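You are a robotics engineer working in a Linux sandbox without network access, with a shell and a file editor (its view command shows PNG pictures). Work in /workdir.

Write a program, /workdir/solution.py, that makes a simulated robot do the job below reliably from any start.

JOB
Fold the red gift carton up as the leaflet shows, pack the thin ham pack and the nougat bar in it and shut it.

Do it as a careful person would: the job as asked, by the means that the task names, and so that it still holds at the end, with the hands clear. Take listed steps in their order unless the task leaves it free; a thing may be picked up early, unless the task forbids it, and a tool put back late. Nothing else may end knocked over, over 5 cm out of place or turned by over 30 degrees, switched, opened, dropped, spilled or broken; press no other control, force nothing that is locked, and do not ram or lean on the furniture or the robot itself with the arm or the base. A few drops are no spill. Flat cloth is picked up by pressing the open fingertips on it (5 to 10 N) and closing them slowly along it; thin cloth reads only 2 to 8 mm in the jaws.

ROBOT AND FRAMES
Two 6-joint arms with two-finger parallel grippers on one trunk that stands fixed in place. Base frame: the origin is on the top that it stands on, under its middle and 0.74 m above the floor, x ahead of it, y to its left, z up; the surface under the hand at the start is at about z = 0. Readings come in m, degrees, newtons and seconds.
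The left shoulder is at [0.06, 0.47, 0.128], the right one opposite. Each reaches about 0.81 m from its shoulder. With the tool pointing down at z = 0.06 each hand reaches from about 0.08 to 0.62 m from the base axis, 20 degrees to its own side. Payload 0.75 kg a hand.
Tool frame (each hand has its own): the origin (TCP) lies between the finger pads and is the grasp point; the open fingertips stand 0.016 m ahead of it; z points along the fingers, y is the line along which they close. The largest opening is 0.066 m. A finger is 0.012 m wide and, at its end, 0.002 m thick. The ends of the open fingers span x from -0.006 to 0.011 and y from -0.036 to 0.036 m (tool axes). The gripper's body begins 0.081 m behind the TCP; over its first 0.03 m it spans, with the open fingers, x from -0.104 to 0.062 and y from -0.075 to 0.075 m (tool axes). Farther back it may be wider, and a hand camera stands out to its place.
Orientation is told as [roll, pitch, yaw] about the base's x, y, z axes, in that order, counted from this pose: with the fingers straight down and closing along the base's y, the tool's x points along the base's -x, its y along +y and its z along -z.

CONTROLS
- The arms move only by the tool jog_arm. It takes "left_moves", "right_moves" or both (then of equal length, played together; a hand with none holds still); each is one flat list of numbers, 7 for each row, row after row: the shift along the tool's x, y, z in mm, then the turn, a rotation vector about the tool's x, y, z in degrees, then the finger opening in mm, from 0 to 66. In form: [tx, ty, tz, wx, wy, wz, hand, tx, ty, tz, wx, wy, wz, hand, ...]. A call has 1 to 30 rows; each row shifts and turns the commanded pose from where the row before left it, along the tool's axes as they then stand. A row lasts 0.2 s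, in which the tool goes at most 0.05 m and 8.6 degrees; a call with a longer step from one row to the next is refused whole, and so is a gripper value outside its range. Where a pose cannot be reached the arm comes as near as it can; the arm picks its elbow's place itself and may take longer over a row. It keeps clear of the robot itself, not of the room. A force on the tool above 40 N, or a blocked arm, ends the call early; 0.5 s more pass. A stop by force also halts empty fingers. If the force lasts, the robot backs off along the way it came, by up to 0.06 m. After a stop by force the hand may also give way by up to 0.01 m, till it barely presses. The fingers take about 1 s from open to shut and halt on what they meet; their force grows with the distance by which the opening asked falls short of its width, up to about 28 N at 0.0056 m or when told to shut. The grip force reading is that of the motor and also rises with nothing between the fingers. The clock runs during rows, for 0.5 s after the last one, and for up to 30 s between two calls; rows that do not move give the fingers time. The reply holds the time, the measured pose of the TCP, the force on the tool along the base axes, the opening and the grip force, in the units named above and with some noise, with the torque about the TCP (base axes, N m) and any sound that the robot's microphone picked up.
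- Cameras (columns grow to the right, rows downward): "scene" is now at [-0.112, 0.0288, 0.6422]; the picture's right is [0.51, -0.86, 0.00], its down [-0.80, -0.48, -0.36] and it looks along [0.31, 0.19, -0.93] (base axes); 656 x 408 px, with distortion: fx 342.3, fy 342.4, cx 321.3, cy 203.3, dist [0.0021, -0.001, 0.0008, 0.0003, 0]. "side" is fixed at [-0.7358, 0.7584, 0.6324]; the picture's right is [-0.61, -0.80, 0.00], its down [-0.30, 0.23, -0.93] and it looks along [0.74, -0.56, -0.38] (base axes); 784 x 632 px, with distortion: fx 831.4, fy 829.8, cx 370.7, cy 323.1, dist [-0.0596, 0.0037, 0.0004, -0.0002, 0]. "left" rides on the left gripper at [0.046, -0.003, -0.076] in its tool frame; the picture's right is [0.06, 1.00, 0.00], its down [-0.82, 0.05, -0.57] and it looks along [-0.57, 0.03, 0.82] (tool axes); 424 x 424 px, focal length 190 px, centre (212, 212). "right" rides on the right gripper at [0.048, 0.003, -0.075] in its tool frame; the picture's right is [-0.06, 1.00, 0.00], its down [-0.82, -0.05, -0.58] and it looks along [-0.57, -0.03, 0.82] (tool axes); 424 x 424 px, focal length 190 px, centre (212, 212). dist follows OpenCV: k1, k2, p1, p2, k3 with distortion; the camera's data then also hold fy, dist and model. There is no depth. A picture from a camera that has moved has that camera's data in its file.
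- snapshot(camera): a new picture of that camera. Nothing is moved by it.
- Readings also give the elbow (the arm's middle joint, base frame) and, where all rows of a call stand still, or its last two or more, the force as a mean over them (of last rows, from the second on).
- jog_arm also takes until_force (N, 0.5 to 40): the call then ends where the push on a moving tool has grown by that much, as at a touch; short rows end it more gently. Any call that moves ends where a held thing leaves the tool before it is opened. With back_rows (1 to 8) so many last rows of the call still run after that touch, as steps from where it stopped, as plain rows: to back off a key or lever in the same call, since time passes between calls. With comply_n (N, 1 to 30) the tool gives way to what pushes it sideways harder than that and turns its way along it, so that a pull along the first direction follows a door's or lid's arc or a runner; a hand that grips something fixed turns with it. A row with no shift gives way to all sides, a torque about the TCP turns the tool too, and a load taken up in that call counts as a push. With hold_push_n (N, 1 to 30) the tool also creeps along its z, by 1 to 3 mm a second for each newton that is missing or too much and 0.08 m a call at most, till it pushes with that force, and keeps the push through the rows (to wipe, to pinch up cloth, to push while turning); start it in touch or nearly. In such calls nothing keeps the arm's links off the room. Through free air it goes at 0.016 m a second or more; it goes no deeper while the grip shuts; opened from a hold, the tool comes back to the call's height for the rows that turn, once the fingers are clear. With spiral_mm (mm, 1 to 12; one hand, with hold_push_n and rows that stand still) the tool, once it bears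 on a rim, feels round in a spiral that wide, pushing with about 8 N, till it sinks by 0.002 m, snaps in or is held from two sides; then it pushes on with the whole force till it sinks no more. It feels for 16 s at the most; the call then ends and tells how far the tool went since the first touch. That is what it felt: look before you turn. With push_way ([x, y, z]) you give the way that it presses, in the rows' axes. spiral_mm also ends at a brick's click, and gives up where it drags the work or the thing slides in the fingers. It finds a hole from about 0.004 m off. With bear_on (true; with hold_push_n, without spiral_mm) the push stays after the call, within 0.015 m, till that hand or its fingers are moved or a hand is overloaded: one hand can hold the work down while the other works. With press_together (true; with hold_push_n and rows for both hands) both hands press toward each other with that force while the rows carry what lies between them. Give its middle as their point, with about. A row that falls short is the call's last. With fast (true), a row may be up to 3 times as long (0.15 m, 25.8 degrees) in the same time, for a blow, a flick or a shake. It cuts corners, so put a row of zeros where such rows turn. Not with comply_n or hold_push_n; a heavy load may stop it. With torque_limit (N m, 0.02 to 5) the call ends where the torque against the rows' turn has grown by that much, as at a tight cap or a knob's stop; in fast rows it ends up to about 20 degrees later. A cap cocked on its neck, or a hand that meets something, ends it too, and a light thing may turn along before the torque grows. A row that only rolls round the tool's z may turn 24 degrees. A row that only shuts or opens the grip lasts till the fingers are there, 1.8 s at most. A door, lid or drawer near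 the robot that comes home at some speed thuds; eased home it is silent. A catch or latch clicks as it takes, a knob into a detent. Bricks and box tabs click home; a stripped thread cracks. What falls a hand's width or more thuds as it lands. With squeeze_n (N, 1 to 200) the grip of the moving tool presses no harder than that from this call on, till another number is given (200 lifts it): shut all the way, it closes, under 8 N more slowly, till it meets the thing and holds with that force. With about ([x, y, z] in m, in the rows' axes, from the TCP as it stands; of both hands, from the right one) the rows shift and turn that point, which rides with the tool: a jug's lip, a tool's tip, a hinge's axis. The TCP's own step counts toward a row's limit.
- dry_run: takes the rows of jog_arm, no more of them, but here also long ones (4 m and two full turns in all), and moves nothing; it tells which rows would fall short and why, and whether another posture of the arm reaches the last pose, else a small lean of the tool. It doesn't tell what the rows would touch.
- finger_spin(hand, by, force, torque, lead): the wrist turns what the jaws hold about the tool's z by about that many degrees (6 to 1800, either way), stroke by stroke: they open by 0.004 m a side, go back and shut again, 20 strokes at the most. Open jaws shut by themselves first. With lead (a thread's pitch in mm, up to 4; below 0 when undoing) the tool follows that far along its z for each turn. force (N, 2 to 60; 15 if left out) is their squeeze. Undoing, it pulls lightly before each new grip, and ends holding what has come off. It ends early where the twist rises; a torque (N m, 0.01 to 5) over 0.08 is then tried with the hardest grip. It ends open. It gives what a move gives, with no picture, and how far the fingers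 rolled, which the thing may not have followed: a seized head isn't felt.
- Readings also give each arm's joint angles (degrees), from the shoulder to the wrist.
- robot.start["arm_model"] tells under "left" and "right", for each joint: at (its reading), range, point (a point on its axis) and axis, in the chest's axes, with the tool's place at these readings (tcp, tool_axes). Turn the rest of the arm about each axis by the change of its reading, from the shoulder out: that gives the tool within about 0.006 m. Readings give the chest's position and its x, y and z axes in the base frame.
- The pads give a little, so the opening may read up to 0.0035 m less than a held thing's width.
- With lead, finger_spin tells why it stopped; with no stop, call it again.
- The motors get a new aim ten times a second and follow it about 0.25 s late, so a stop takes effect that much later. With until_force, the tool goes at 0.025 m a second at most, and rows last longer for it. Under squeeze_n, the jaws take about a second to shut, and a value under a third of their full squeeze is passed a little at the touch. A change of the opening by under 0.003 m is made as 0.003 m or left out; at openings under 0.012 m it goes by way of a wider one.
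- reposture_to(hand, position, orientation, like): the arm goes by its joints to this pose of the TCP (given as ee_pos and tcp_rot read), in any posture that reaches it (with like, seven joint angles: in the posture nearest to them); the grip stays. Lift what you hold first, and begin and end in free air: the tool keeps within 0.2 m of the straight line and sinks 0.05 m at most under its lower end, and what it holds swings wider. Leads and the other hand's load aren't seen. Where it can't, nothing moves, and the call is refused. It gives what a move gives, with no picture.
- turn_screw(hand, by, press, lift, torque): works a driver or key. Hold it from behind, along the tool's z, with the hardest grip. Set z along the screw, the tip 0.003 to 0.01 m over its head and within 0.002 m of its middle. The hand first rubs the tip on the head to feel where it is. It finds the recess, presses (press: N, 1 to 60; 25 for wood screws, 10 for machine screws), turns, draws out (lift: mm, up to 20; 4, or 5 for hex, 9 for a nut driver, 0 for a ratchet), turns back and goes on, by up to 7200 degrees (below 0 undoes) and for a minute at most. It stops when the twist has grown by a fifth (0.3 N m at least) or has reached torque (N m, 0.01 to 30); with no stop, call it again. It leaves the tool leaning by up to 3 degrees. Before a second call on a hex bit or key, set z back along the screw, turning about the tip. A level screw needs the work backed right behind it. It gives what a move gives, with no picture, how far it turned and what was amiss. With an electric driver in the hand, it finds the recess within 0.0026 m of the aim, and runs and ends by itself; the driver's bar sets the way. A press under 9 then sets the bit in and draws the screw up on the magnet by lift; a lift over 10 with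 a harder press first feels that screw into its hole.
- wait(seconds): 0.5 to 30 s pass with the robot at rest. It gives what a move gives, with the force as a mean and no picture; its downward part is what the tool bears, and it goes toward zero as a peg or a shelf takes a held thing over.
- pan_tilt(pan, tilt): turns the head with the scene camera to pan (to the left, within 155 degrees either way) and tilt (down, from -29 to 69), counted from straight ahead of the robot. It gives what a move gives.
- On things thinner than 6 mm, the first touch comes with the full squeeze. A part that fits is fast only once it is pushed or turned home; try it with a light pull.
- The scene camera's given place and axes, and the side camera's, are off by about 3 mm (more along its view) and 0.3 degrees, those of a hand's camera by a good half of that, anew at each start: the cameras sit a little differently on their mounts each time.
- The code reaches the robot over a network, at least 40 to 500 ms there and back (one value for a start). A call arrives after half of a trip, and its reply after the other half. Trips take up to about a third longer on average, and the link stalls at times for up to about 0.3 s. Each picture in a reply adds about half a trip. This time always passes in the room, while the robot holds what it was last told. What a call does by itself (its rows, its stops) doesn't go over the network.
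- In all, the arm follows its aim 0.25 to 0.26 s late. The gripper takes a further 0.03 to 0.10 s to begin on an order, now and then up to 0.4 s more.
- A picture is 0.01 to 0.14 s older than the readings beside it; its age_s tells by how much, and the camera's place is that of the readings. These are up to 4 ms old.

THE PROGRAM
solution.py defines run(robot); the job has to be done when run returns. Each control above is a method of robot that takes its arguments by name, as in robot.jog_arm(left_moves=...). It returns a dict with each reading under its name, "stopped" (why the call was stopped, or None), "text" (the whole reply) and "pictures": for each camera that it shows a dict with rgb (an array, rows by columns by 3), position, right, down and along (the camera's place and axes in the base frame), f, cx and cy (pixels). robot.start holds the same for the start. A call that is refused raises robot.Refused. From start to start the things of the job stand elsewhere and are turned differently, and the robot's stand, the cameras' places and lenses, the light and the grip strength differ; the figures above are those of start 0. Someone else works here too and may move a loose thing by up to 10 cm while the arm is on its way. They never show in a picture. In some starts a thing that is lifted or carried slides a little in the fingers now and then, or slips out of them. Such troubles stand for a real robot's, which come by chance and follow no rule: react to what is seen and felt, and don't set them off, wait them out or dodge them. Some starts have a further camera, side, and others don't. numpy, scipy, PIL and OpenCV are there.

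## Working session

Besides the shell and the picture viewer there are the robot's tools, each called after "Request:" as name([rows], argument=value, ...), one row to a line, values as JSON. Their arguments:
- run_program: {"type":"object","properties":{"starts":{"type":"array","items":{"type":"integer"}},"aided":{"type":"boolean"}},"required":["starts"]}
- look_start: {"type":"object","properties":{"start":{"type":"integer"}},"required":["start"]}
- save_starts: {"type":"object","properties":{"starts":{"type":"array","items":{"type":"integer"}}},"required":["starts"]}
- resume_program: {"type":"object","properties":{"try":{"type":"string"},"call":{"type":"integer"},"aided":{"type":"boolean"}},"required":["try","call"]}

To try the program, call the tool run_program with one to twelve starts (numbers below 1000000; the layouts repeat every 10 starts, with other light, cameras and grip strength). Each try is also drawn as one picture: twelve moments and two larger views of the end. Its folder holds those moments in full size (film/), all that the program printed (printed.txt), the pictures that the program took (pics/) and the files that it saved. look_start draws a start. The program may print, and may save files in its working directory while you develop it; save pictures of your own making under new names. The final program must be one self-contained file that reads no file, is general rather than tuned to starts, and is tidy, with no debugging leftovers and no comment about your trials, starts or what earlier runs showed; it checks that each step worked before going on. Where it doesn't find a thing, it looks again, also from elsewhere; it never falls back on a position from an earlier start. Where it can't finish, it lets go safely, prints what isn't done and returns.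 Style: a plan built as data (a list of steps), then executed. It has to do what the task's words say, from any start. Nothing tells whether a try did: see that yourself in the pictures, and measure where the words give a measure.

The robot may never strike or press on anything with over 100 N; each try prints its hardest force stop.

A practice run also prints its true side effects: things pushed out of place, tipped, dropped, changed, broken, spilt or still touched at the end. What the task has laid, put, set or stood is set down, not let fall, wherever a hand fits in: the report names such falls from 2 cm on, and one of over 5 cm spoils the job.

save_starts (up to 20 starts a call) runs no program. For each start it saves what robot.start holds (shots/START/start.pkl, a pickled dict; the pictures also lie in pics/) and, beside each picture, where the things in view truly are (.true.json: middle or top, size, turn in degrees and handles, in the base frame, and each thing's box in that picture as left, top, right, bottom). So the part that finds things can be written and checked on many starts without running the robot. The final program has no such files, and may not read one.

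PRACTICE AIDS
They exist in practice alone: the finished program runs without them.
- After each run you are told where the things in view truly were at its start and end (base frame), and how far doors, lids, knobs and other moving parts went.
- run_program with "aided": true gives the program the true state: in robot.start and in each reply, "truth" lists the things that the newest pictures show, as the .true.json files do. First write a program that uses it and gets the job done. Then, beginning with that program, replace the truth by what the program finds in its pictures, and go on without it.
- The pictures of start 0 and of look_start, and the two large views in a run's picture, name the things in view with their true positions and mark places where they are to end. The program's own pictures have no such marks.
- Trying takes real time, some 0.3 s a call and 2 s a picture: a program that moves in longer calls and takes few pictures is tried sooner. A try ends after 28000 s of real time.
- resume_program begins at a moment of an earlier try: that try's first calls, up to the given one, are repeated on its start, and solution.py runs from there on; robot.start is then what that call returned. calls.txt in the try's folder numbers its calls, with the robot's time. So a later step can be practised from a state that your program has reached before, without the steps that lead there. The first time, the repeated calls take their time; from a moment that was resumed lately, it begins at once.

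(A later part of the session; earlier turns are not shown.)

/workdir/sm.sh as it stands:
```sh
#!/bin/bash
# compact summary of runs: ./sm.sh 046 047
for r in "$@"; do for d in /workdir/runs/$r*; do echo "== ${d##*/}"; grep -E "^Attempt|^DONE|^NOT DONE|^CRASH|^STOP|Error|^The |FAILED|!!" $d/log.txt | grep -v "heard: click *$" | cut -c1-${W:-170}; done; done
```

Request:
run_program(starts=[30,31,32,33,34,35,36,37,38,39], aided=true)

```text
start 30: the program ran to its end; ended at 1108 s after 437 calls; force stops 0; side effects: none; picture: runs/054_start30/film.png
truly, at the start (base frame, m): red gift carton middle [0.316, 0.006, 0.002], turned -80.0 degrees; thin ham pack middle [0.217, 0.285, 0.009], turned -9.0 degrees; red gift carton inside top [0.32, 0.006, 0.003], turned -80.0 degrees; nougat bar middle [0.104, -0.055, 0.008], turned 67.0 degrees; red gift carton left inner wall middle [0.286, 0.174, 0.002], turned to -0.0 degrees (shut 90.0, open 0.0); red gift carton left wall top middle [0.291, 0.146, 0.002], turned to -0.0 degrees (shut 90.0, open 0.0); red gift carton right outer wall middle [0.336, -0.105, 0.002], turned to -0.0 degrees (shut 90.0, open 0.0); red gift carton right wall top middle [0.341, -0.135, 0.002], turned to -0.0 degrees (shut 90.0, open 0.0); red gift carton right inner wall middle [0.346, -0.163, 0.002], turned to -0.0 degrees (shut 90.0, open 0.0); red gift carton left back ear middle [0.365, 0.117, 0.002], turned to 0.0 degrees (shut 90.0, open 0.0); red gift carton right back ear middle [0.401, -0.082, 0.002], turned to 0.0 degrees (shut 90.0, open 0.0); red gift carton right front ear middle [0.267, -0.106, 0.002], turned to -0.0 degrees (shut 90.0, open 0.0); red gift carton left outer wall middle [0.296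, 0.116, 0.002], turned to -0.0 degrees (shut 90.0, open 0.0); red gift carton left lid wing middle [0.435, 0.122, 0.002], turned to 0.0 degrees (shut 90.0, open 0.0); red gift carton back wall middle [0.385, 0.018, 0.002], turned to -0.0 degrees (shut 90.0, open 0.0); red gift carton front wall middle [0.247, -0.007, 0.002], turned to 0.0 degrees (shut 90.0, open 0.0)
truly, at the end (base frame, m): red gift carton middle [0.306, -0.007, 0.002], turned -91.0 degrees; thin ham pack middle [0.311, -0.002, 0.012], turned -91.0 degrees; red gift carton inside top [0.31, -0.007, 0.003], turned -91.0 degrees; nougat bar middle [0.318, -0.023, 0.028], turned 89.0 degrees; barrel lid middle [0.31, -0.455, 0.014], turned -90.0 degrees; round nozzle middle [0.215, -0.488, 0.029], turned -90.0 degrees; sealing ring middle [0.31, -0.54, 0.005], turned -90.0 degrees; star nozzle middle [0.215, -0.553, 0.029], turned -90.0 degrees; red gift carton right wall top middle [0.305, -0.09, 0.054], turned to 92.2 degrees (shut 90.0, open 0.0); red gift carton right outer wall middle [0.305, -0.093, 0.028], turned to 89.5 degrees (shut 90.0, open 0.0); red gift carton left wall top middle [0.308, 0.076, 0.054], turned to 94.9 degrees (shut 90.0, open 0.0); red gift carton right back ear middle [0.33, -0.09, 0.026], turned to 89.3 degrees (shut 90.0, open 0.0); red gift carton right inner wall middle [0.305, -0.086, 0.029], turned to 87.0 degrees (shut 90.0, open 0.0); red gift carton right lid wing middle [0.307, -0.082, 0.034], turned to 88.8 degrees (shut 90.0, open 0.0); red gift carton right front ear middle [0.28, -0.089, 0.027], turned to 89.3 degrees (shut 90.0, open 0.0); red gift carton left outer wall middle [0.308, 0.079, 0.028], turned to 89.5 degrees (shut 90.0, open 0.0)
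truly, parts that move: red gift carton left inner wall turns from 90 (shut) to 0 (open) degrees: -0 at the start, -0 to 107.6 on the way, 84.3 at the end; red gift carton left wall top turns from 90 (shut) to 0 (open) degrees: -0 at the start, -0.8 to 98.6 on the way, 94.9 at the end; red gift carton right outer wall turns from 90 (shut) to 0 (open) degrees: -0 at the start, -0 to 90.6 on the way, 89.5 at the end; red gift carton right wall top turns from 90 (shut) to 0 (open) degrees: -0 at the start, -0.1 to 95.3 on the way, 92.2 at the end; red gift carton right inner wall turns from 90 (shut) to 0 (open) degrees: -0 at the start, -0 to 110.4 on the way, 87 at the end; red gift carton left back ear turns from 90 (shut) to 0 (open) degrees: 0 at the start, -4.6 to 155.4 on the way, 89.3 at the end; red gift carton right back ear turns from 90 (shut) to 0 (open) degrees: 0 at the start, -1.1 to 158.4 on the way, 89.3 at the end; red gift carton right front ear turns from 90 (shut) to 0 (open) degrees: -0 at the start, -15.8 to 158.7 on the way, 89.3 at the end

start 31: the program ran to its end; ended at 1264 s after 465 calls; force stops 0; side effects: none; picture: runs/054_start31/film.png
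truly, at the start (base frame, m): red gift carton middle [0.255, 0.159, 0.002], turned -147.0 degrees; thin ham pack middle [0.17, 0.354, 0.009], turned -167.0 degrees; red gift carton inside top [0.257, 0.156, 0.003], turned -147.0 degrees; nougat bar middle [0.089, -0.177, 0.008], turned 37.0 degrees; barrel lid middle [0.31, -0.405, 0.014], turned -90.0 degrees; sealing ring middle [0.31, -0.49, 0.005], turned -90.0 degrees; nozzle holder middle [0.312, -0.572, 0.016], turned -80.0 degrees; round nozzle middle [0.215, -0.437, 0.029], turned -90.0 degrees; star nozzle middle [0.215, -0.502, 0.029], turned -90.0 degrees; nozzle block middle [0.215, -0.532, 0.027], turned -90.0 degrees; flat nozzle middle [0.215, -0.567, 0.029], turned -90.0 degrees; red gift carton left front ear middle [0.301, 0.271, 0.002], turned to -0.0 degrees (shut 90.0, open 0.0); red gift carton left inner wall middle [0.398, 0.253, 0.002], turned to -0.0 degrees (shut 90.0, open 0.0); red gift carton left wall top middle [0.374, 0.237, 0.002], turned to -0.0 degrees (shut 90.0, open 0.0); red gift carton left outer wall middle [0.349, 0.221, 0.002], turned to -0.0 degrees (shut 90.0, open 0.0); red gift carton front wall middle [0.216, 0.217, 0.002], turned to 0.0 degrees (shut 90.0, open 0.0)
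truly, at the end (base frame, m): red gift carton middle [0.305, 0.002, 0.002], turned -86.0 degrees; thin ham pack middle [0.311, -0.005, 0.012], turned 94.0 degrees; red gift carton inside top [0.309, 0.002, 0.003], turned -86.0 degrees; nougat bar middle [0.31, -0.004, 0.028], turned 94.0 degrees; barrel lid middle [0.31, -0.405, 0.014], turned -90.0 degrees; round nozzle middle [0.215, -0.437, 0.029], turned -90.0 degrees; sealing ring middle [0.31, -0.49, 0.005], turned -90.0 degrees; star nozzle middle [0.215, -0.502, 0.029], turned -90.0 degrees; nozzle block middle [0.215, -0.532, 0.027], turned -90.0 degrees; nozzle holder middle [0.312, -0.572, 0.016], turned -80.0 degrees; red gift carton right wall top middle [0.31, -0.081, 0.054], turned to 93.9 degrees (shut 90.0, open 0.0); red gift carton left wall top middle [0.3, 0.085, 0.054], turned to 94.6 degrees (shut 90.0, open 0.0); flat nozzle middle [0.215, -0.567, 0.029], turned -90.0 degrees; red gift carton right outer wall middle [0.311, -0.084, 0.028], turned to 89.5 degrees (shut 90.0, open 0.0); red gift carton left outer wall middle [0.3, 0.088, 0.028], turned to 89.5 degrees (shut 90.0, open 0.0); red gift carton right front ear middle [0.285, -0.082, 0.027], turned to 89.3 degrees (shut 90.0, open 0.0)
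truly, parts that move: red gift carton left front ear turns from 90 (shut) to 0 (open) degrees: -0 at the start, -18.2 to 156.8 on the way, 89.3 at the end; red gift carton left inner wall turns from 90 (shut) to 0 (open) degrees: -0 at the start, -0 to 108.5 on the way, 84.6 at the end; red gift carton left wall top turns from 90 (shut) to 0 (open) degrees: -0 at the start, -0.1 to 98.3 on the way, 94.6 at the end; red gift carton left outer wall turns from 90 (shut) to 0 (open) degrees: -0 at the start, -0.2 to 90.5 on the way, 89.5 at the end; red gift carton front wall turns from 90 (shut) to 0 (open) degrees: 0 at the start, 0 to 142.7 on the way, 89 at the end; red gift carton left back ear turns from 90 (shut) to 0 (open) degrees: 0 at the start, -4.6 to 158.5 on the way, 89.3 at the end; red gift carton right front ear turns from 90 (shut) to 0 (open) degrees: -0 at the start, -18.2 to 154.5 on the way, 89.3 at the end; red gift carton right outer wall turns from 90 (shut) to 0 (open) degrees: -0 at the start, -0.1 to 90.5 on the way, 89.5 at the end

start 32: the program ran to its end; ended at 314 s after 116 calls; force stops 0; side effects: none; picture: runs/054_start32/film.png
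truly, at the start (base frame, m): red gift carton middle [0.17, 0.224, 0.002], turned -43.0 degrees; thin ham pack middle [0.202, 0.451, 0.009], turned 166.0 degrees; red gift carton inside top [0.173, 0.227, 0.003], turned -43.0 degrees; nougat bar middle [0.043, -0.119, 0.008], turned -24.0 degrees; barrel lid middle [0.31, -0.405, 0.014], turned -90.0 degrees; sealing ring middle [0.31, -0.49, 0.005], turned -90.0 degrees; nozzle holder middle [0.312, -0.572, 0.016], turned -80.0 degrees; round nozzle middle [0.215, -0.437, 0.029], turned -90.0 degrees; star nozzle middle [0.215, -0.502, 0.029], turned -90.0 degrees; nozzle block middle [0.215, -0.532, 0.027], turned -90.0 degrees; flat nozzle middle [0.215, -0.567, 0.029], turned -90.0 degrees; red gift carton tuck flap middle [0.309, 0.372, 0.002], turned to -0.0 degrees (shut 90.0, open 0.0); red gift carton left lid wing middle [0.197, 0.388, 0.002], turned to 0.0 degrees (shut 90.0, open 0.0); red gift carton lid middle [0.265, 0.325, 0.002], turned to -0.0 degrees (shut 90.0, open 0.0); red gift carton back wall middle [0.218, 0.275, 0.002], turned to -0.0 degrees (shut 90.0, open 0.0); red gift carton left back ear middle [0.143, 0.343, 0.002], turned to 0.0 degrees (shut 90.0, open 0.0)
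truly, at the end (base frame, m): red gift carton middle [0.17, 0.224, 0.002], turned -43.0 degrees; thin ham pack middle [0.202, 0.451, 0.009], turned 166.0 degrees; red gift carton inside top [0.173, 0.227, 0.003], turned -43.0 degrees; nougat bar middle [0.043, -0.119, 0.008], turned -24.0 degrees; red gift carton tuck flap middle [0.309, 0.372, 0.002], turned to -0.0 degrees (shut 90.0, open 0.0); barrel lid middle [0.31, -0.405, 0.014], turned -90.0 degrees; red gift carton lid middle [0.265, 0.325, 0.002], turned to -0.0 degrees (shut 90.0, open 0.0); red gift carton right lid wing middle [0.333, 0.261, 0.002], turned to 0.0 degrees (shut 90.0, open 0.0); round nozzle middle [0.215, -0.437, 0.029], turned -90.0 degrees; red gift carton back wall middle [0.218, 0.275, 0.002], turned to -0.0 degrees (shut 90.0, open 0.0); red gift carton left lid wing middle [0.197, 0.388, 0.002], turned to 0.0 degrees (shut 90.0, open 0.0); red gift carton right back ear middle [0.29, 0.204, 0.002], turned to 0.0 degrees (shut 90.0, open 0.0); red gift carton left back ear middle [0.143, 0.343, 0.002], turned to 0.0 degrees (shut 90.0, open 0.0); sealing ring middle [0.31, -0.49, 0.005], turned -90.0 degrees; star nozzle middle [0.215, -0.502, 0.029], turned -90.0 degrees; red gift carton right outer wall middle [0.252, 0.147, 0.002], turned to -0.0 degrees (shut 90.0, open 0.0)
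truly, parts that move: red gift carton tuck flap turns from 90 (shut) to 0 (open) degrees: -0 at the start, -0 to -0 on the way, -0 at the end; red gift carton left lid wing turns from 90 (shut) to 0 (open) degrees: 0 at the start, 0 to 0 on the way, 0 at the end; red gift carton lid turns from 90 (shut) to 0 (open) degrees: -0 at the start, -0 to -0 on the way, -0 at the end; red gift carton back wall turns from 90 (shut) to 0 (open) degrees: -0 at the start, -0 to -0 on the way, -0 at the end; red gift carton left back ear turns from 90 (shut) to 0 (open) degrees: 0 at the start, 0 to 0 on the way, 0 at the end; red gift carton right lid wing turns from 90 (shut) to 0 (open) degrees: 0 at the start, 0 to 0 on the way, 0 at the end; red gift carton right back ear turns from 90 (shut) to 0 (open) degrees: 0 at the start, 0 to 0 on the way, 0 at the end; red gift carton right outer wall turns from 90 (shut) to 0 (open) degrees: -0 at the start, -0 to -0 on the way, -0 at the end
NOT DONE calibrate roughly

start 33: the program ran to its end; ended at 1090 s after 420 calls; force stops 0; side effects: none; picture: runs/054_start33/film.png
truly, at the start (base frame, m): red gift carton middle [0.29, 0.275, 0.002], turned -149.0 degrees; thin ham pack middle [0.204, 0.503, 0.009], turned -162.0 degrees; red gift carton inside top [0.292, 0.271, 0.003], turned -149.0 degrees; nougat bar middle [0.098, -0.103, 0.008], turned 176.0 degrees; barrel lid middle [0.31, -0.405, 0.014], turned -90.0 degrees; sealing ring middle [0.31, -0.49, 0.005], turned -90.0 degrees; nozzle holder middle [0.312, -0.572, 0.016], turned -80.0 degrees; round nozzle middle [0.215, -0.437, 0.029], turned -90.0 degrees; star nozzle middle [0.215, -0.502, 0.029], turned -90.0 degrees; nozzle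 block middle [0.215, -0.532, 0.027], turned -90.0 degrees; flat nozzle middle [0.215, -0.567, 0.029], turned -90.0 degrees; red gift carton left front ear middle [0.34, 0.386, 0.002], turned to -0.0 degrees (shut 90.0, open 0.0); red gift carton left wall top middle [0.411, 0.349, 0.002], turned to -0.0 degrees (shut 90.0, open 0.0); red gift carton left inner wall middle [0.436, 0.364, 0.002], turned to -0.0 degrees (shut 90.0, open 0.0); red gift carton left outer wall middle [0.386, 0.333, 0.002], turned to -0.0 degrees (shut 90.0, open 0.0); red gift carton left back ear middle [0.411, 0.269, 0.002], turned to 0.0 degrees (shut 90.0, open 0.0)
truly, at the end (base frame, m): red gift carton middle [0.315, -0.007, 0.002], turned -90.0 degrees; thin ham pack middle [0.323, -0.011, 0.012], turned 89.0 degrees; red gift carton inside top [0.319, -0.007, 0.003], turned -90.0 degrees; nougat bar middle [0.321, -0.012, 0.028], turned 90.0 degrees; barrel lid middle [0.31, -0.405, 0.014], turned -90.0 degrees; round nozzle middle [0.215, -0.437, 0.029], turned -90.0 degrees; sealing ring middle [0.31, -0.49, 0.005], turned -90.0 degrees; star nozzle middle [0.215, -0.502, 0.029], turned -90.0 degrees; nozzle block middle [0.215, -0.532, 0.027], turned -90.0 degrees; nozzle holder middle [0.312, -0.572, 0.016], turned -80.0 degrees; red gift carton right wall top middle [0.315, -0.09, 0.054], turned to 92.4 degrees (shut 90.0, open 0.0); flat nozzle middle [0.215, -0.567, 0.029], turned -90.0 degrees; red gift carton left wall top middle [0.315, 0.076, 0.054], turned to 94.2 degrees (shut 90.0, open 0.0); red gift carton right outer wall middle [0.315, -0.093, 0.028], turned to 89.5 degrees (shut 90.0, open 0.0); red gift carton right back ear middle [0.34, -0.09, 0.026],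 turned to 89.3 degrees (shut 90.0, open 0.0); red gift carton right inner wall middle [0.315, -0.086, 0.029], turned to 86.9 degrees (shut 90.0, open 0.0)
truly, parts that move: red gift carton left front ear turns from 90 (shut) to 0 (open) degrees: -0 at the start, -21.6 to 158.3 on the way, 89.3 at the end; red gift carton left wall top turns from 90 (shut) to 0 (open) degrees: -0 at the start, -0.1 to 99.2 on the way, 94.2 at the end; red gift carton left inner wall turns from 90 (shut) to 0 (open) degrees: -0 at the start, -0 to 109.3 on the way, 85 at the end; red gift carton left outer wall turns from 90 (shut) to 0 (open) degrees: -0 at the start, -0.2 to 90.5 on the way, 89.5 at the end; red gift carton left back ear turns from 90 (shut) to 0 (open) degrees: 0 at the start, -4.3 to 156.6 on the way, 89.3 at the end; red gift carton front wall turns from 90 (shut) to 0 (open) degrees: 0 at the start, 0 to 143.9 on the way, 89 at the end; red gift carton back wall turns from 90 (shut) to 0 (open) degrees: -0 at the start, -0.1 to 91.5 on the way, 91.4 at the end; red gift carton right front ear turns from 90 (shut) to 0 (open) degrees: -0 at the start, -21.6 to 155.5 on the way, 89.3 at the end

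start 34: the program ran to its end; ended at 1403 s after 520 calls; force stops 0; side effects: none; picture: runs/054_start34/film.png
truly, at the start (base frame, m): red gift carton middle [0.231, 0.181, 0.002], turned 82.0 degrees; thin ham pack middle [0.265, 0.525, 0.009], turned -87.0 degrees; red gift carton inside top [0.227, 0.181, 0.003], turned 82.0 degrees; nougat bar middle [0.285, -0.136, 0.008], turned -24.0 degrees; red gift carton left front ear middle [0.285, 0.072, 0.002], turned to -0.0 degrees (shut 90.0, open 0.0); red gift carton left wall top middle [0.211, 0.04, 0.002], turned to -0.0 degrees (shut 90.0, open 0.0); red gift carton left inner wall middle [0.207, 0.011, 0.002], turned to -0.0 degrees (shut 90.0, open 0.0); red gift carton left outer wall middle [0.215, 0.069, 0.002], turned to -0.0 degrees (shut 90.0, open 0.0); red gift carton front wall middle [0.3, 0.171, 0.002], turned to 0.0 degrees (shut 90.0, open 0.0); red gift carton left back ear middle [0.149, 0.09, 0.002], turned to 0.0 degrees (shut 90.0, open 0.0); red gift carton right inner wall middle [0.254, 0.351, 0.002], turned to -0.0 degrees (shut 90.0, open 0.0); red gift carton back wall middle [0.161, 0.19, 0.002], turned to -0.0 degrees (shut 90.0, open 0.0); red gift carton right front ear middle [0.312, 0.271, 0.002], turned to -0.0 degrees (shut 90.0, open 0.0); red gift carton right wall top middle [0.25, 0.322, 0.002], turned to -0.0 degrees (shut 90.0, open 0.0); red gift carton left lid wing middle [0.081, 0.107, 0.002], turned to 0.0 degrees (shut 90.0, open 0.0); gift box leaflet middle [0.593, 0.275, 0.133], turned -73.0 degrees
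truly, at the end (base frame, m): red gift carton middle [0.293, -0.017, 0.002], turned -91.0 degrees; thin ham pack middle [0.316, -0.028, 0.012], turned 89.0 degrees; red gift carton inside top [0.297, -0.017, 0.003], turned -91.0 degrees; nougat bar middle [0.285, -0.02, 0.019], turned 89.0 degrees; barrel lid middle [0.31, -0.405, 0.014], turned -90.0 degrees; round nozzle middle [0.215, -0.438, 0.029], turned -90.0 degrees; sealing ring middle [0.31, -0.49, 0.005], turned -90.0 degrees; star nozzle middle [0.215, -0.503, 0.029], turned -90.0 degrees; nozzle block middle [0.215, -0.533, 0.027], turned -90.0 degrees; red gift carton right wall top middle [0.292, -0.099, 0.054], turned to 93.4 degrees (shut 90.0, open 0.0); nozzle holder middle [0.312, -0.572, 0.016], turned -80.0 degrees; flat nozzle middle [0.215, -0.568, 0.029], turned -90.0 degrees; red gift carton right outer wall middle [0.292, -0.103, 0.028], turned to 89.5 degrees (shut 90.0, open 0.0); red gift carton right back ear middle [0.317, -0.1, 0.026], turned to 89.3 degrees (shut 90.0, open 0.0); red gift carton right inner wall middle [0.292, -0.096, 0.028], turned to 85.9 degrees (shut 90.0, open 0.0); red gift carton right front ear middle [0.267, -0.099, 0.027], turned to 89.3 degrees (shut 90.0, open 0.0)
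truly, parts that move: red gift carton left front ear turns from 90 (shut) to 0 (open) degrees: -0 at the start, -22 to 156.5 on the way, 89.3 at the end; red gift carton left wall top turns from 90 (shut) to 0 (open) degrees: -0 at the start, -0.1 to 98.9 on the way, 94.7 at the end; red gift carton left inner wall turns from 90 (shut) to 0 (open) degrees: -0 at the start, -0 to 107.7 on the way, 84.5 at the end; red gift carton left outer wall turns from 90 (shut) to 0 (open) degrees: -0 at the start, -0.2 to 90.4 on the way, 89.5 at the end; red gift carton front wall turns from 90 (shut) to 0 (open) degrees: 0 at the start, 0 to 144.1 on the way, 89 at the end; red gift carton left back ear turns from 90 (shut) to 0 (open) degrees: 0 at the start, -3.5 to 160 on the way, 89.3 at the end; red gift carton right inner wall turns from 90 (shut) to 0 (open) degrees: -0 at the start, -0 to 110.6 on the way, 85.9 at the end; red gift carton back wall turns from 90 (shut) to 0 (open) degrees: -0 at the start, -0.1 to 91.5 on the way, 91.4 at the end

start 35: the program ran to its end; ended at 1283 s after 483 calls; force stops 0; side effects: none; picture: runs/054_start35/film.png
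truly, at the start (base frame, m): red gift carton middle [0.352, 0.146, 0.002], turned -37.0 degrees; thin ham pack middle [0.128, 0.218, 0.009], turned 68.0 degrees; red gift carton inside top [0.355, 0.149, 0.003], turned -37.0 degrees; nougat bar middle [0.291, -0.198, 0.008], turned 113.0 degrees; red gift carton front wall middle [0.31, 0.09, 0.002], turned to 0.0 degrees (shut 90.0, open 0.0); red gift carton right front ear middle [0.391, 0.03, 0.002], turned to -0.0 degrees (shut 90.0, open 0.0); red gift carton left back ear middle [0.314, 0.261, 0.002], turned to 0.0 degrees (shut 90.0, open 0.0); red gift carton left front ear middle [0.231, 0.153, 0.002], turned to -0.0 degrees (shut 90.0, open 0.0); red gift carton right outer wall middle [0.442, 0.077, 0.002], turned to -0.0 degrees (shut 90.0, open 0.0); red gift carton back wall middle [0.395, 0.201, 0.002], turned to -0.0 degrees (shut 90.0, open 0.0); red gift carton left lid wing middle [0.363, 0.312, 0.002], turned to 0.0 degrees (shut 90.0, open 0.0); red gift carton left outer wall middle [0.263, 0.214, 0.002], turned to -0.0 degrees (shut 90.0, open 0.0); red gift carton right wall top middle [0.465, 0.059, 0.002], turned to -0.0 degrees (shut 90.0, open 0.0); red gift carton left wall top middle [0.24, 0.232, 0.002], turned to -0.0 degrees (shut 90.0, open 0.0); red gift carton lid middle [0.437, 0.255, 0.002], turned to -0.0 degrees (shut 90.0, open 0.0); red gift carton right inner wall middle [0.488, 0.041, 0.002], turned to -0.0 degrees (shut 90.0, open 0.0)
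truly, at the end (base frame, m): red gift carton middle [0.322, -0.002, 0.002], turned -87.0 degrees; thin ham pack middle [0.334, -0.02, 0.012], turned 92.0 degrees; red gift carton inside top [0.326, -0.002, 0.003], turned -87.0 degrees; nougat bar middle [0.338, -0.017, 0.028], turned 93.0 degrees; barrel lid middle [0.31, -0.505, 0.014], turned -90.0 degrees; round nozzle middle [0.215, -0.538, 0.029], turned -90.0 degrees; red gift carton right wall top middle [0.326, -0.085, 0.054], turned to 93.7 degrees (shut 90.0, open 0.0); red gift carton left wall top middle [0.318, 0.081, 0.054], turned to 93.8 degrees (shut 90.0, open 0.0); red gift carton right outer wall middle [0.326, -0.088, 0.028], turned to 89.5 degrees (shut 90.0, open 0.0); red gift carton right front ear middle [0.3, -0.086, 0.027], turned to 89.3 degrees (shut 90.0, open 0.0); red gift carton right inner wall middle [0.326, -0.081, 0.028], turned to 85.7 degrees (shut 90.0, open 0.0); red gift carton right lid wing middle [0.327, -0.077, 0.034], turned to 88.5 degrees (shut 90.0, open 0.0); red gift carton right back ear middle [0.35, -0.083, 0.026], turned to 89.3 degrees (shut 90.0, open 0.0); red gift carton left outer wall middle [0.318, 0.084, 0.028], turned to 89.5 degrees (shut 90.0, open 0.0); red gift carton left front ear middle [0.293, 0.079, 0.027], turned to 89.3 degrees (shut 90.0, open 0.0); red gift carton left inner wall middle [0.318, 0.077, 0.028], turned to 85.4 degrees (shut 90.0, open 0.0)
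truly, parts that move: red gift carton front wall turns from 90 (shut) to 0 (open) degrees: 0 at the start, 0 to 145.9 on the way, 89 at the end; red gift carton right front ear turns from 90 (shut) to 0 (open) degrees: -0 at the start, -27 to 159.4 on the way, 89.3 at the end; red gift carton left back ear turns from 90 (shut) to 0 (open) degrees: 0 at the start, -4.2 to 157.7 on the way, 89.3 at the end; red gift carton left front ear turns from 90 (shut) to 0 (open) degrees: -0 at the start, -27 to 156.9 on the way, 89.3 at the end; red gift carton right outer wall turns from 90 (shut) to 0 (open) degrees: -0 at the start, -0 to 90.5 on the way, 89.5 at the end; red gift carton back wall turns from 90 (shut) to 0 (open) degrees: -0 at the start, -0 to 91.5 on the way, 91.4 at the end; red gift carton left lid wing turns from 90 (shut) to 0 (open) degrees: 0 at the start, -0.1 to 162 on the way, 159.2 at the end; red gift carton left outer wall turns from 90 (shut) to 0 (open) degrees: -0 at the start, -0.2 to 90.5 on the way, 89.5 at the end

start 36: the program ran to its end; ended at 1221 s after 444 calls; force stops 0; side effects: none; picture: runs/054_start36/film.png
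truly, at the start (base frame, m): red gift carton middle [0.283, 0.251, 0.002], turned -109.0 degrees; thin ham pack middle [0.203, 0.546, 0.009], turned -33.0 degrees; red gift carton inside top [0.287, 0.249, 0.003], turned -109.0 degrees; nougat bar middle [0.314, -0.084, 0.008], turned -78.0 degrees; nozzle holder middle [0.312, -0.522, 0.016], turned -80.0 degrees; sealing ring middle [0.31, -0.44, 0.005], turned -90.0 degrees; barrel lid middle [0.31, -0.355, 0.014], turned -90.0 degrees; star nozzle middle [0.215, -0.452, 0.029], turned -90.0 degrees; flat nozzle middle [0.215, -0.517, 0.029], turned -90.0 degrees; nozzle block middle [0.215, -0.482, 0.027], turned -90.0 degrees; round nozzle middle [0.215, -0.387, 0.029], turned -90.0 degrees; red gift carton left inner wall middle [0.339, 0.413, 0.002], turned to -0.0 degrees (shut 90.0, open 0.0); red gift carton left wall top middle [0.329, 0.385, 0.002], turned to -0.0 degrees (shut 90.0, open 0.0); red gift carton left outer wall middle [0.319, 0.357, 0.002], turned to -0.0 degrees (shut 90.0, open 0.0); red gift carton left front ear middle [0.251, 0.368, 0.002], turned to -0.0 degrees (shut 90.0, open 0.0); red gift carton left back ear middle [0.38, 0.324, 0.002], turned to 0.0 degrees (shut 90.0, open 0.0)
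truly, at the end (base frame, m): red gift carton middle [0.3, -0.016, 0.002], turned -87.0 degrees; thin ham pack middle [0.308, -0.011, 0.012], turned -88.0 degrees; red gift carton inside top [0.304, -0.016, 0.003], turned -87.0 degrees; nougat bar middle [0.307, -0.026, 0.028], turned -87.0 degrees; barrel lid middle [0.31, -0.355, 0.014], turned -90.0 degrees; round nozzle middle [0.215, -0.387, 0.029], turned -90.0 degrees; sealing ring middle [0.31, -0.44, 0.005], turned -90.0 degrees; star nozzle middle [0.215, -0.452, 0.029], turned -90.0 degrees; nozzle block middle [0.215, -0.482, 0.027], turned -90.0 degrees; nozzle holder middle [0.312, -0.522, 0.016], turned -80.0 degrees; flat nozzle middle [0.215, -0.517, 0.029], turned -90.0 degrees; red gift carton right wall top middle [0.305, -0.099, 0.054], turned to 93.2 degrees (shut 90.0, open 0.0); red gift carton right outer wall middle [0.305, -0.102, 0.028], turned to 89.5 degrees (shut 90.0, open 0.0); red gift carton right front ear middle [0.28, -0.1, 0.027], turned to 89.3 degrees (shut 90.0, open 0.0); red gift carton right back ear middle [0.33, -0.097, 0.026], turned to 89.3 degrees (shut 90.0, open 0.0); red gift carton right inner wall middle [0.305, -0.095, 0.028], turned to 86.0 degrees (shut 90.0, open 0.0)
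truly, parts that move: red gift carton left inner wall turns from 90 (shut) to 0 (open) degrees: -0 at the start, -0 to 107.8 on the way, 84.3 at the end; red gift carton left wall top turns from 90 (shut) to 0 (open) degrees: -0 at the start, -0.1 to 99.1 on the way, 94.9 at the end; red gift carton left outer wall turns from 90 (shut) to 0 (open) degrees: -0 at the start, -0.2 to 90.5 on the way, 89.5 at the end; red gift carton left front ear turns from 90 (shut) to 0 (open) degrees: -0 at the start, -21.9 to 156.7 on the way, 89.3 at the end; red gift carton left back ear turns from 90 (shut) to 0 (open) degrees: 0 at the start, -4.4 to 158 on the way, 89.3 at the end; red gift carton front wall turns from 90 (shut) to 0 (open) degrees: 0 at the start, 0 to 144 on the way, 89 at the end; red gift carton back wall turns from 90 (shut) to 0 (open) degrees: -0 at the start, -0 to 91.5 on the way, 91.5 at the end; red gift carton left lid wing turns from 90 (shut) to 0 (open) degrees: 0 at the start, 0 to 161.3 on the way, 94.6 at the end

start 37: the program ran to its end; ended at 1191 s after 467 calls; force stops 0; side effects: none; picture: runs/054_start37/film.png
truly, at the start (base frame, m): red gift carton middle [0.333, 0.192, 0.002], turned -67.0 degrees; thin ham pack middle [0.123, 0.2, 0.009], turned -159.0 degrees; red gift carton inside top [0.336, 0.194, 0.003], turned -67.0 degrees; nougat bar middle [0.215, -0.08, 0.008], turned 19.0 degrees; barrel lid middle [0.31, -0.405, 0.014], turned -90.0 degrees; sealing ring middle [0.31, -0.49, 0.005], turned -90.0 degrees; nozzle holder middle [0.312, -0.572, 0.016], turned -80.0 degrees; red gift carton left back ear middle [0.355, 0.312, 0.002], turned to 0.0 degrees (shut 90.0, open 0.0);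 red gift carton left inner wall middle [0.265, 0.35, 0.002], turned to -0.0 degrees (shut 90.0, open 0.0); red gift carton left lid wing middle [0.423, 0.332, 0.002], turned to 0.0 degrees (shut 90.0, open 0.0); red gift carton left wall top middle [0.276, 0.323, 0.002], turned to -0.0 degrees (shut 90.0, open 0.0); red gift carton left outer wall middle [0.288, 0.295, 0.002], turned to -0.0 degrees (shut 90.0, open 0.0); nozzle block middle [0.215, -0.532, 0.027], turned -90.0 degrees; red gift carton back wall middle [0.397, 0.22, 0.002], turned to -0.0 degrees (shut 90.0, open 0.0); red gift carton left front ear middle [0.23, 0.258, 0.002], turned to -0.0 degrees (shut 90.0, open 0.0); red gift carton lid middle [0.46, 0.247, 0.002], turned to -0.0 degrees (shut 90.0, open 0.0)
truly, at the end (base frame, m): red gift carton middle [0.302, -0.012, 0.002], turned -89.0 degrees; thin ham pack middle [0.305, -0.007, 0.012], turned -89.0 degrees; red gift carton inside top [0.306, -0.012, 0.003], turned -89.0 degrees; nougat bar middle [0.306, -0.016, 0.028], turned 91.0 degrees; barrel lid middle [0.31, -0.405, 0.014], turned -90.0 degrees; round nozzle middle [0.215, -0.437, 0.029], turned -90.0 degrees; sealing ring middle [0.31, -0.49, 0.005], turned -90.0 degrees; star nozzle middle [0.215, -0.502, 0.029], turned -90.0 degrees; red gift carton right wall top middle [0.304, -0.095, 0.054], turned to 93.3 degrees (shut 90.0, open 0.0); nozzle block middle [0.215, -0.532, 0.027], turned -90.0 degrees; red gift carton right outer wall middle [0.304, -0.098, 0.028], turned to 89.5 degrees (shut 90.0, open 0.0); nozzle holder middle [0.312, -0.572, 0.016], turned -80.0 degrees; red gift carton right back ear middle [0.328, -0.094, 0.026], turned to 89.3 degrees (shut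 90.0, open 0.0); red gift carton right inner wall middle [0.304, -0.091, 0.028], turned to 85.9 degrees (shut 90.0, open 0.0); red gift carton right front ear middle [0.278, -0.095, 0.027], turned to 89.3 degrees (shut 90.0, open 0.0); red gift carton right lid wing middle [0.305, -0.086, 0.034], turned to 92.1 degrees (shut 90.0, open 0.0)
truly, parts that move: red gift carton left back ear turns from 90 (shut) to 0 (open) degrees: 0 at the start, -4.4 to 157 on the way, 89.3 at the end; red gift carton left inner wall turns from 90 (shut) to 0 (open) degrees: -0 at the start, -0 to 109.7 on the way, 84.4 at the end; red gift carton left lid wing turns from 90 (shut) to 0 (open) degrees: 0 at the start, 0 to 159.2 on the way, 93 at the end; red gift carton left wall top turns from 90 (shut) to 0 (open) degrees: -0 at the start, -0 to 99.1 on the way, 94.8 at the end; red gift carton left outer wall turns from 90 (shut) to 0 (open) degrees: -0 at the start, -0.2 to 90.4 on the way, 89.5 at the end; red gift carton back wall turns from 90 (shut) to 0 (open) degrees: -0 at the start, -0 to 91.5 on the way, 91.4 at the end; red gift carton left front ear turns from 90 (shut) to 0 (open) degrees: -0 at the start, -19.3 to 159.2 on the way, 89.3 at the end; red gift carton lid turns from 90 (shut) to 0 (open) degrees: -0 at the start, -61.1 to 91.5 on the way, 91.5 at the end

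start 38: the program ran to its end; ended at 1040 s after 422 calls; force stops 0; side effects: none; picture: runs/054_start38/film.png
truly, at the start (base frame, m): red gift carton middle [0.207, 0.173, 0.002], turned -80.0 degrees; thin ham pack middle [0.275, 0.418, 0.009], turned -148.0 degrees; red gift carton inside top [0.211, 0.174, 0.003], turned -80.0 degrees; nougat bar middle [0.198, -0.099, 0.008], turned 151.0 degrees; barrel lid middle [0.31, -0.505, 0.014], turned -90.0 degrees; sealing ring middle [0.31, -0.59, 0.005], turned -90.0 degrees; round nozzle middle [0.215, -0.537, 0.029], turned -90.0 degrees; star nozzle middle [0.215, -0.602, 0.029], turned -90.0 degrees; nozzle holder middle [0.312, -0.672, 0.016], turned -80.0 degrees; nozzle block middle [0.215, -0.632, 0.027], turned -90.0 degrees; red gift carton left back ear middle [0.257, 0.285, 0.002], turned to 0.0 degrees (shut 90.0, open 0.0); red gift carton left inner wall middle [0.177, 0.342, 0.002], turned to -0.0 degrees (shut 90.0, open 0.0); red gift carton left lid wing middle [0.327, 0.29, 0.002], turned to 0.0 degrees (shut 90.0, open 0.0); red gift carton left wall top middle [0.182, 0.313, 0.002], turned to -0.0 degrees (shut 90.0, open 0.0); flat nozzle middle [0.215, -0.667, 0.029], turned -90.0 degrees; red gift carton left outer wall middle [0.187, 0.284, 0.002], turned to -0.0 degrees (shut 90.0, open 0.0)
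truly, at the end (base frame, m): red gift carton middle [0.301, -0.004, 0.002], turned -89.0 degrees; thin ham pack middle [0.304, -0.01, 0.012], turned 91.0 degrees; red gift carton inside top [0.305, -0.004, 0.003], turned -89.0 degrees; nougat bar middle [0.304, -0.012, 0.028], turned 91.0 degrees; barrel lid middle [0.31, -0.505, 0.014], turned -90.0 degrees; round nozzle middle [0.215, -0.537, 0.029], turned -90.0 degrees; red gift carton right wall top middle [0.302, -0.086, 0.054], turned to 93.2 degrees (shut 90.0, open 0.0); red gift carton left wall top middle [0.299, 0.079, 0.054], turned to 94.9 degrees (shut 90.0, open 0.0); red gift carton right outer wall middle [0.302, -0.09, 0.028], turned to 89.5 degrees (shut 90.0, open 0.0); red gift carton right back ear middle [0.327, -0.086, 0.026], turned to 89.3 degrees (shut 90.0, open 0.0); red gift carton right front ear middle [0.277, -0.087, 0.027], turned to 89.3 degrees (shut 90.0, open 0.0); red gift carton right inner wall middle [0.302, -0.083, 0.028], turned to 86.0 degrees (shut 90.0, open 0.0); red gift carton right lid wing middle [0.304, -0.078, 0.034], turned to 91.9 degrees (shut 90.0, open 0.0); red gift carton left outer wall middle [0.299, 0.082, 0.028], turned to 89.5 degrees (shut 90.0, open 0.0); sealing ring middle [0.31, -0.59, 0.005], turned -90.0 degrees; red gift carton left back ear middle [0.323, 0.079, 0.026], turned to 89.3 degrees (shut 90.0, open 0.0)
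truly, parts that move: red gift carton left back ear turns from 90 (shut) to 0 (open) degrees: 0 at the start, -4.4 to 159 on the way, 89.3 at the end; red gift carton left inner wall turns from 90 (shut) to 0 (open) degrees: -0 at the start, -0 to 109 on the way, 84.3 at the end; red gift carton left lid wing turns from 90 (shut) to 0 (open) degrees: 0 at the start, -0.1 to 157.7 on the way, 92 at the end; red gift carton left wall top turns from 90 (shut) to 0 (open) degrees: -0 at the start, -0 to 99.2 on the way, 94.9 at the end; red gift carton left outer wall turns from 90 (shut) to 0 (open) degrees: -0 at the start, -0.2 to 90.4 on the way, 89.5 at the end; red gift carton lid turns from 90 (shut) to 0 (open) degrees: -0 at the start, -51.6 to 91.5 on the way, 91.5 at the end; red gift carton back wall turns from 90 (shut) to 0 (open) degrees: -0 at the start, -0 to 91.5 on the way, 91.4 at the end; red gift carton tuck flap turns from 90 (shut) to 0 (open) degrees: -0 at the start, -5.9 to 114.6 on the way, 88 at the end

start 39: the program ran to its end; ended at 1391 s after 481 calls; force stops 0; side effects: none; picture: runs/054_start39/film.png
truly, at the start (base frame, m): red gift carton middle [0.306, 0.181, 0.002], turned 121.0 degrees; thin ham pack middle [0.32, 0.498, 0.009], turned 95.0 degrees; red gift carton inside top [0.302, 0.179, 0.003], turned 121.0 degrees; nougat bar middle [0.31, -0.115, 0.008], turned -114.0 degrees; sealing ring middle [0.31, -0.49, 0.005], turned -90.0 degrees; barrel lid middle [0.31, -0.405, 0.014], turned -90.0 degrees; nozzle holder middle [0.312, -0.572, 0.016], turned -80.0 degrees; round nozzle middle [0.215, -0.437, 0.029], turned -90.0 degrees; nozzle block middle [0.215, -0.532, 0.027], turned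 -90.0 degrees; red gift carton right inner wall middle [0.218, 0.328, 0.002], turned to -0.0 degrees (shut 90.0, open 0.0); red gift carton right front ear middle [0.313, 0.302, 0.002], turned to -0.0 degrees (shut 90.0, open 0.0); red gift carton right wall top middle [0.233, 0.303, 0.002], turned to -0.0 degrees (shut 90.0, open 0.0); red gift carton right outer wall middle [0.248, 0.277, 0.002], turned to -0.0 degrees (shut 90.0, open 0.0); red gift carton front wall middle [0.366, 0.216, 0.002], turned to 0.0 degrees (shut 90.0, open 0.0); red gift carton right back ear middle [0.195, 0.232, 0.002], turned to 0.0 degrees (shut 90.0, open 0.0); red gift carton right lid wing middle [0.139, 0.19, 0.002], turned to 0.0 degrees (shut 90.0, open 0.0)
truly, at the end (base frame, m): red gift carton middle [0.305, -0.01, 0.002], turned -92.0 degrees; thin ham pack middle [0.309, -0.005, 0.012], turned -92.0 degrees; red gift carton inside top [0.309, -0.01, 0.003], turned -92.0 degrees; nougat bar middle [0.309, -0.02, 0.028], turned -92.0 degrees; barrel lid middle [0.31, -0.405, 0.014], turned -90.0 degrees; round nozzle middle [0.215, -0.437, 0.029], turned -90.0 degrees; sealing ring middle [0.31, -0.49, 0.005], turned -90.0 degrees; star nozzle middle [0.215, -0.502, 0.029], turned -90.0 degrees; red gift carton right wall top middle [0.303, -0.093, 0.054], turned to 92.5 degrees (shut 90.0, open 0.0); nozzle block middle [0.215, -0.532, 0.027], turned -90.0 degrees; red gift carton right outer wall middle [0.303, -0.096, 0.028], turned to 89.5 degrees (shut 90.0, open 0.0); red gift carton right back ear middle [0.327, -0.093, 0.026], turned to 89.3 degrees (shut 90.0, open 0.0); nozzle holder middle [0.312, -0.572, 0.016], turned -80.0 degrees; red gift carton right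 inner wall middle [0.303, -0.089, 0.029], turned to 86.7 degrees (shut 90.0, open 0.0); red gift carton right front ear middle [0.277, -0.092, 0.027], turned to 89.3 degrees (shut 90.0, open 0.0); red gift carton right lid wing middle [0.305, -0.083, 0.034], turned to 94.9 degrees (shut 90.0, open 0.0)
truly, parts that move: red gift carton right inner wall turns from 90 (shut) to 0 (open) degrees: -0 at the start, -0 to 109.7 on the way, 86.7 at the end; red gift carton right front ear turns from 90 (shut) to 0 (open) degrees: -0 at the start, -19.5 to 158.6 on the way, 89.3 at the end; red gift carton right wall top turns from 90 (shut) to 0 (open) degrees: -0 at the start, -0.1 to 94.7 on the way, 92.5 at the end; red gift carton right outer wall turns from 90 (shut) to 0 (open) degrees: -0 at the start, -0 to 90.5 on the way, 89.5 at the end; red gift carton front wall turns from 90 (shut) to 0 (open) degrees: 0 at the start, 0 to 143.1 on the way, 89 at the end; red gift carton right back ear turns from 90 (shut) to 0 (open) degrees: 0 at the start, -1.1 to 155.7 on the way, 89.3 at the end; red gift carton right lid wing turns from 90 (shut) to 0 (open) degrees: 0 at the start, -0.1 to 161.9 on the way, 94.9 at the end; red gift carton back wall turns from 90 (shut) to 0 (open) degrees: -0 at the start, -0.1 to 91.5 on the way, 91.4 at the end
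```

```bash
cd /workdir && W=260 ./sm.sh 054
```

```text
== 054_start30
Attempt 1 to close the right end failed: the right end hasn't clicked home.
DONE 1107.6 {'B': 92, 'Lo': 90, 'Ro': 90, 'F': 90, 'Lfe': 90, 'Rfe': 89, 'lid': 92, 'Rbe': 91, 'Rt': 92, 'Ri': 87, 'tuck': 88, 'Lbe': 89, 'Lt': 95, 'Li': 84, 'Lw': 135, 'Rw': 89}
== 054_start31
Attempt 1 to put the nougat bar aside failed: the nougat bar has been moved.
      !! 198.2 jog_arm put_aside:947 stopped in row 14 (left hand): the held thing left the tool; the commanded pose is now the measured one | stopped
Attempt 1 to put the ham pack aside failed: a move ended early (stopped in row 14 (left hand): the held thing left the tool).
      !! 926.5 jog_arm close_end:1262 stopped in row 8 (left hand): the held thing left the tool; the commanded pose is now the measured one | stopped
DONE 1263.8 {'B': 92, 'Lo': 90, 'Ro': 90, 'F': 90, 'Lfe': 90, 'Rfe': 89, 'lid': 92, 'Rbe': 89, 'Rt': 95, 'Ri': 84, 'tuck': 88, 'Lbe': 89, 'Lt': 95, 'Li': 84, 'Lw': 95, 'Rw': 94}
== 054_start32
Attempt 1 to calibrate roughly failed: too few steady views of the blank.
Attempt 2 to calibrate roughly failed: too few steady views of the blank.
Attempt 3 to calibrate roughly failed: too few steady views of the blank.
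Attempt 4 to calibrate roughly failed: too few steady views of the blank.
NOT DONE from calibrate roughly
== 054_start33
DONE 1089.5 {'B': 92, 'Lo': 90, 'Ro': 90, 'F': 90, 'Lfe': 91, 'Rfe': 89, 'lid': 92, 'Rbe': 90, 'Rt': 94, 'Ri': 86, 'tuck': 88, 'Lbe': 89, 'Lt': 94, 'Li': 85, 'Lw': 93, 'Rw': 93}
== 054_start34
Attempt 1 to close the right end failed: the right end hasn't clicked home.
Attempt 2 to close the right end failed: the right outer wall stands at 50 degrees.
Attempt 1 to close the left end failed: the left end hasn't clicked home.
DONE 1402.3 {'B': 92, 'Lo': 90, 'Ro': 89, 'F': 90, 'Lfe': 89, 'Rfe': 89, 'lid': 92, 'Lt': 94, 'Rbe': 89, 'Rt': 94, 'Ri': 86, 'tuck': 88, 'Lbe': 89, 'Li': 84, 'Lw': 92, 'Rw': 95}
== 054_start35
Attempt 1 to put the nougat bar aside failed: the nougat bar has been moved.
      !! 840.3 jog_arm close_end:1262 stopped in row 8 (left hand): the held thing left the tool; the commanded pose is now the measured one | stopped
Attempt 1 to close the left end failed: the left end hasn't clicked home.
Attempt 2 to close the left end failed: the left outer wall stands at 52 degrees.
DONE 1282.8 {'B': 92, 'Lo': 90, 'Ro': 89, 'F': 88, 'Lfe': 90, 'Rfe': 89, 'lid': 92, 'Rbe': 89, 'Rt': 95, 'Ri': 86, 'tuck': 88, 'Lbe': 89, 'Lt': 95, 'Li': 84, 'Lw': 159, 'Rw': 88}
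== 054_start36
      !! 817.9 jog_arm close_end:1262 stopped in row 8 (left hand): the held thing left the tool; the commanded pose is now the measured one | stopped
      !! 1009.5 jog_arm pack:1383 stopped in row 1 (left hand): the held thing left the tool; the commanded pose is now the measured one | stopped
Attempt 1 to pack the ham failed: a move ended early (stopped in row 1 (left hand): the held thing left the tool).
      !! 1169.4 jog_arm shut_lid:1420 stopped in row 1 (right hand): the held thing left the tool; the commanded pose is now the measured one | stopped
DONE 1220.8 {'B': 92, 'Lo': 90, 'Ro': 90, 'F': 88, 'Lfe': 91, 'Rfe': 89, 'lid': 92, 'Rbe': 90, 'Ri': 85, 'Rt': 94, 'tuck': 88, 'Lbe': 89, 'Lt': 94, 'Li': 84, 'Lw': 95, 'Rw': 92}
== 054_start37
Attempt 1 to close the right end failed: the right end hasn't clicked home.
Attempt 2 to close the right end failed: the right outer wall stands at 50 degrees.
DONE 1190.8 {'B': 92, 'Lo': 90, 'Ro': 90, 'F': 90, 'Lfe': 89, 'Rfe': 89, 'lid': 92, 'Rbe': 89, 'Rt': 95, 'Ri': 84, 'tuck': 88, 'Lbe': 90, 'Lt': 95, 'Li': 84, 'Lw': 93, 'Rw': 92}
== 054_start38
DONE 1039.7 {'B': 92, 'Lo': 90, 'Ro': 89, 'F': 88, 'Lfe': 89, 'Rfe': 90, 'lid': 92, 'Rbe': 89, 'Rt': 94, 'Ri': 85, 'tuck': 88, 'Lbe': 88, 'Lt': 94, 'Li': 85, 'Lw': 92, 'Rw': 92}
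== 054_start39
      !! 243.1 jog_arm turn_blank:1019<slide_blank:1035 right hand out of reach, approached as far as the arm can: row 12 (row 12: the arm would meet the robot's body; short by 0.008 m and 0.0 degrees) 
Attempt 1 to slide the blank between the arms failed: a move ended early (out of reach).
Attempt 1 to close the right end failed: the right end hasn't clicked home.
      !! 1337.9 jog_arm shut_lid:1419 stopped in row 12 (right hand): the held thing left the tool; the commanded pose is now the measured one | stopped
DONE 1390.7 {'B': 92, 'Lo': 90, 'Ro': 90, 'F': 90, 'Lfe': 89, 'Rfe': 90, 'lid': 92, 'Rbe': 89, 'Rt': 94, 'Ri': 85, 'tuck': 88, 'Lbe': 90, 'Lt': 94, 'Li': 85, 'Lw': 95, 'Rw': 95}
```

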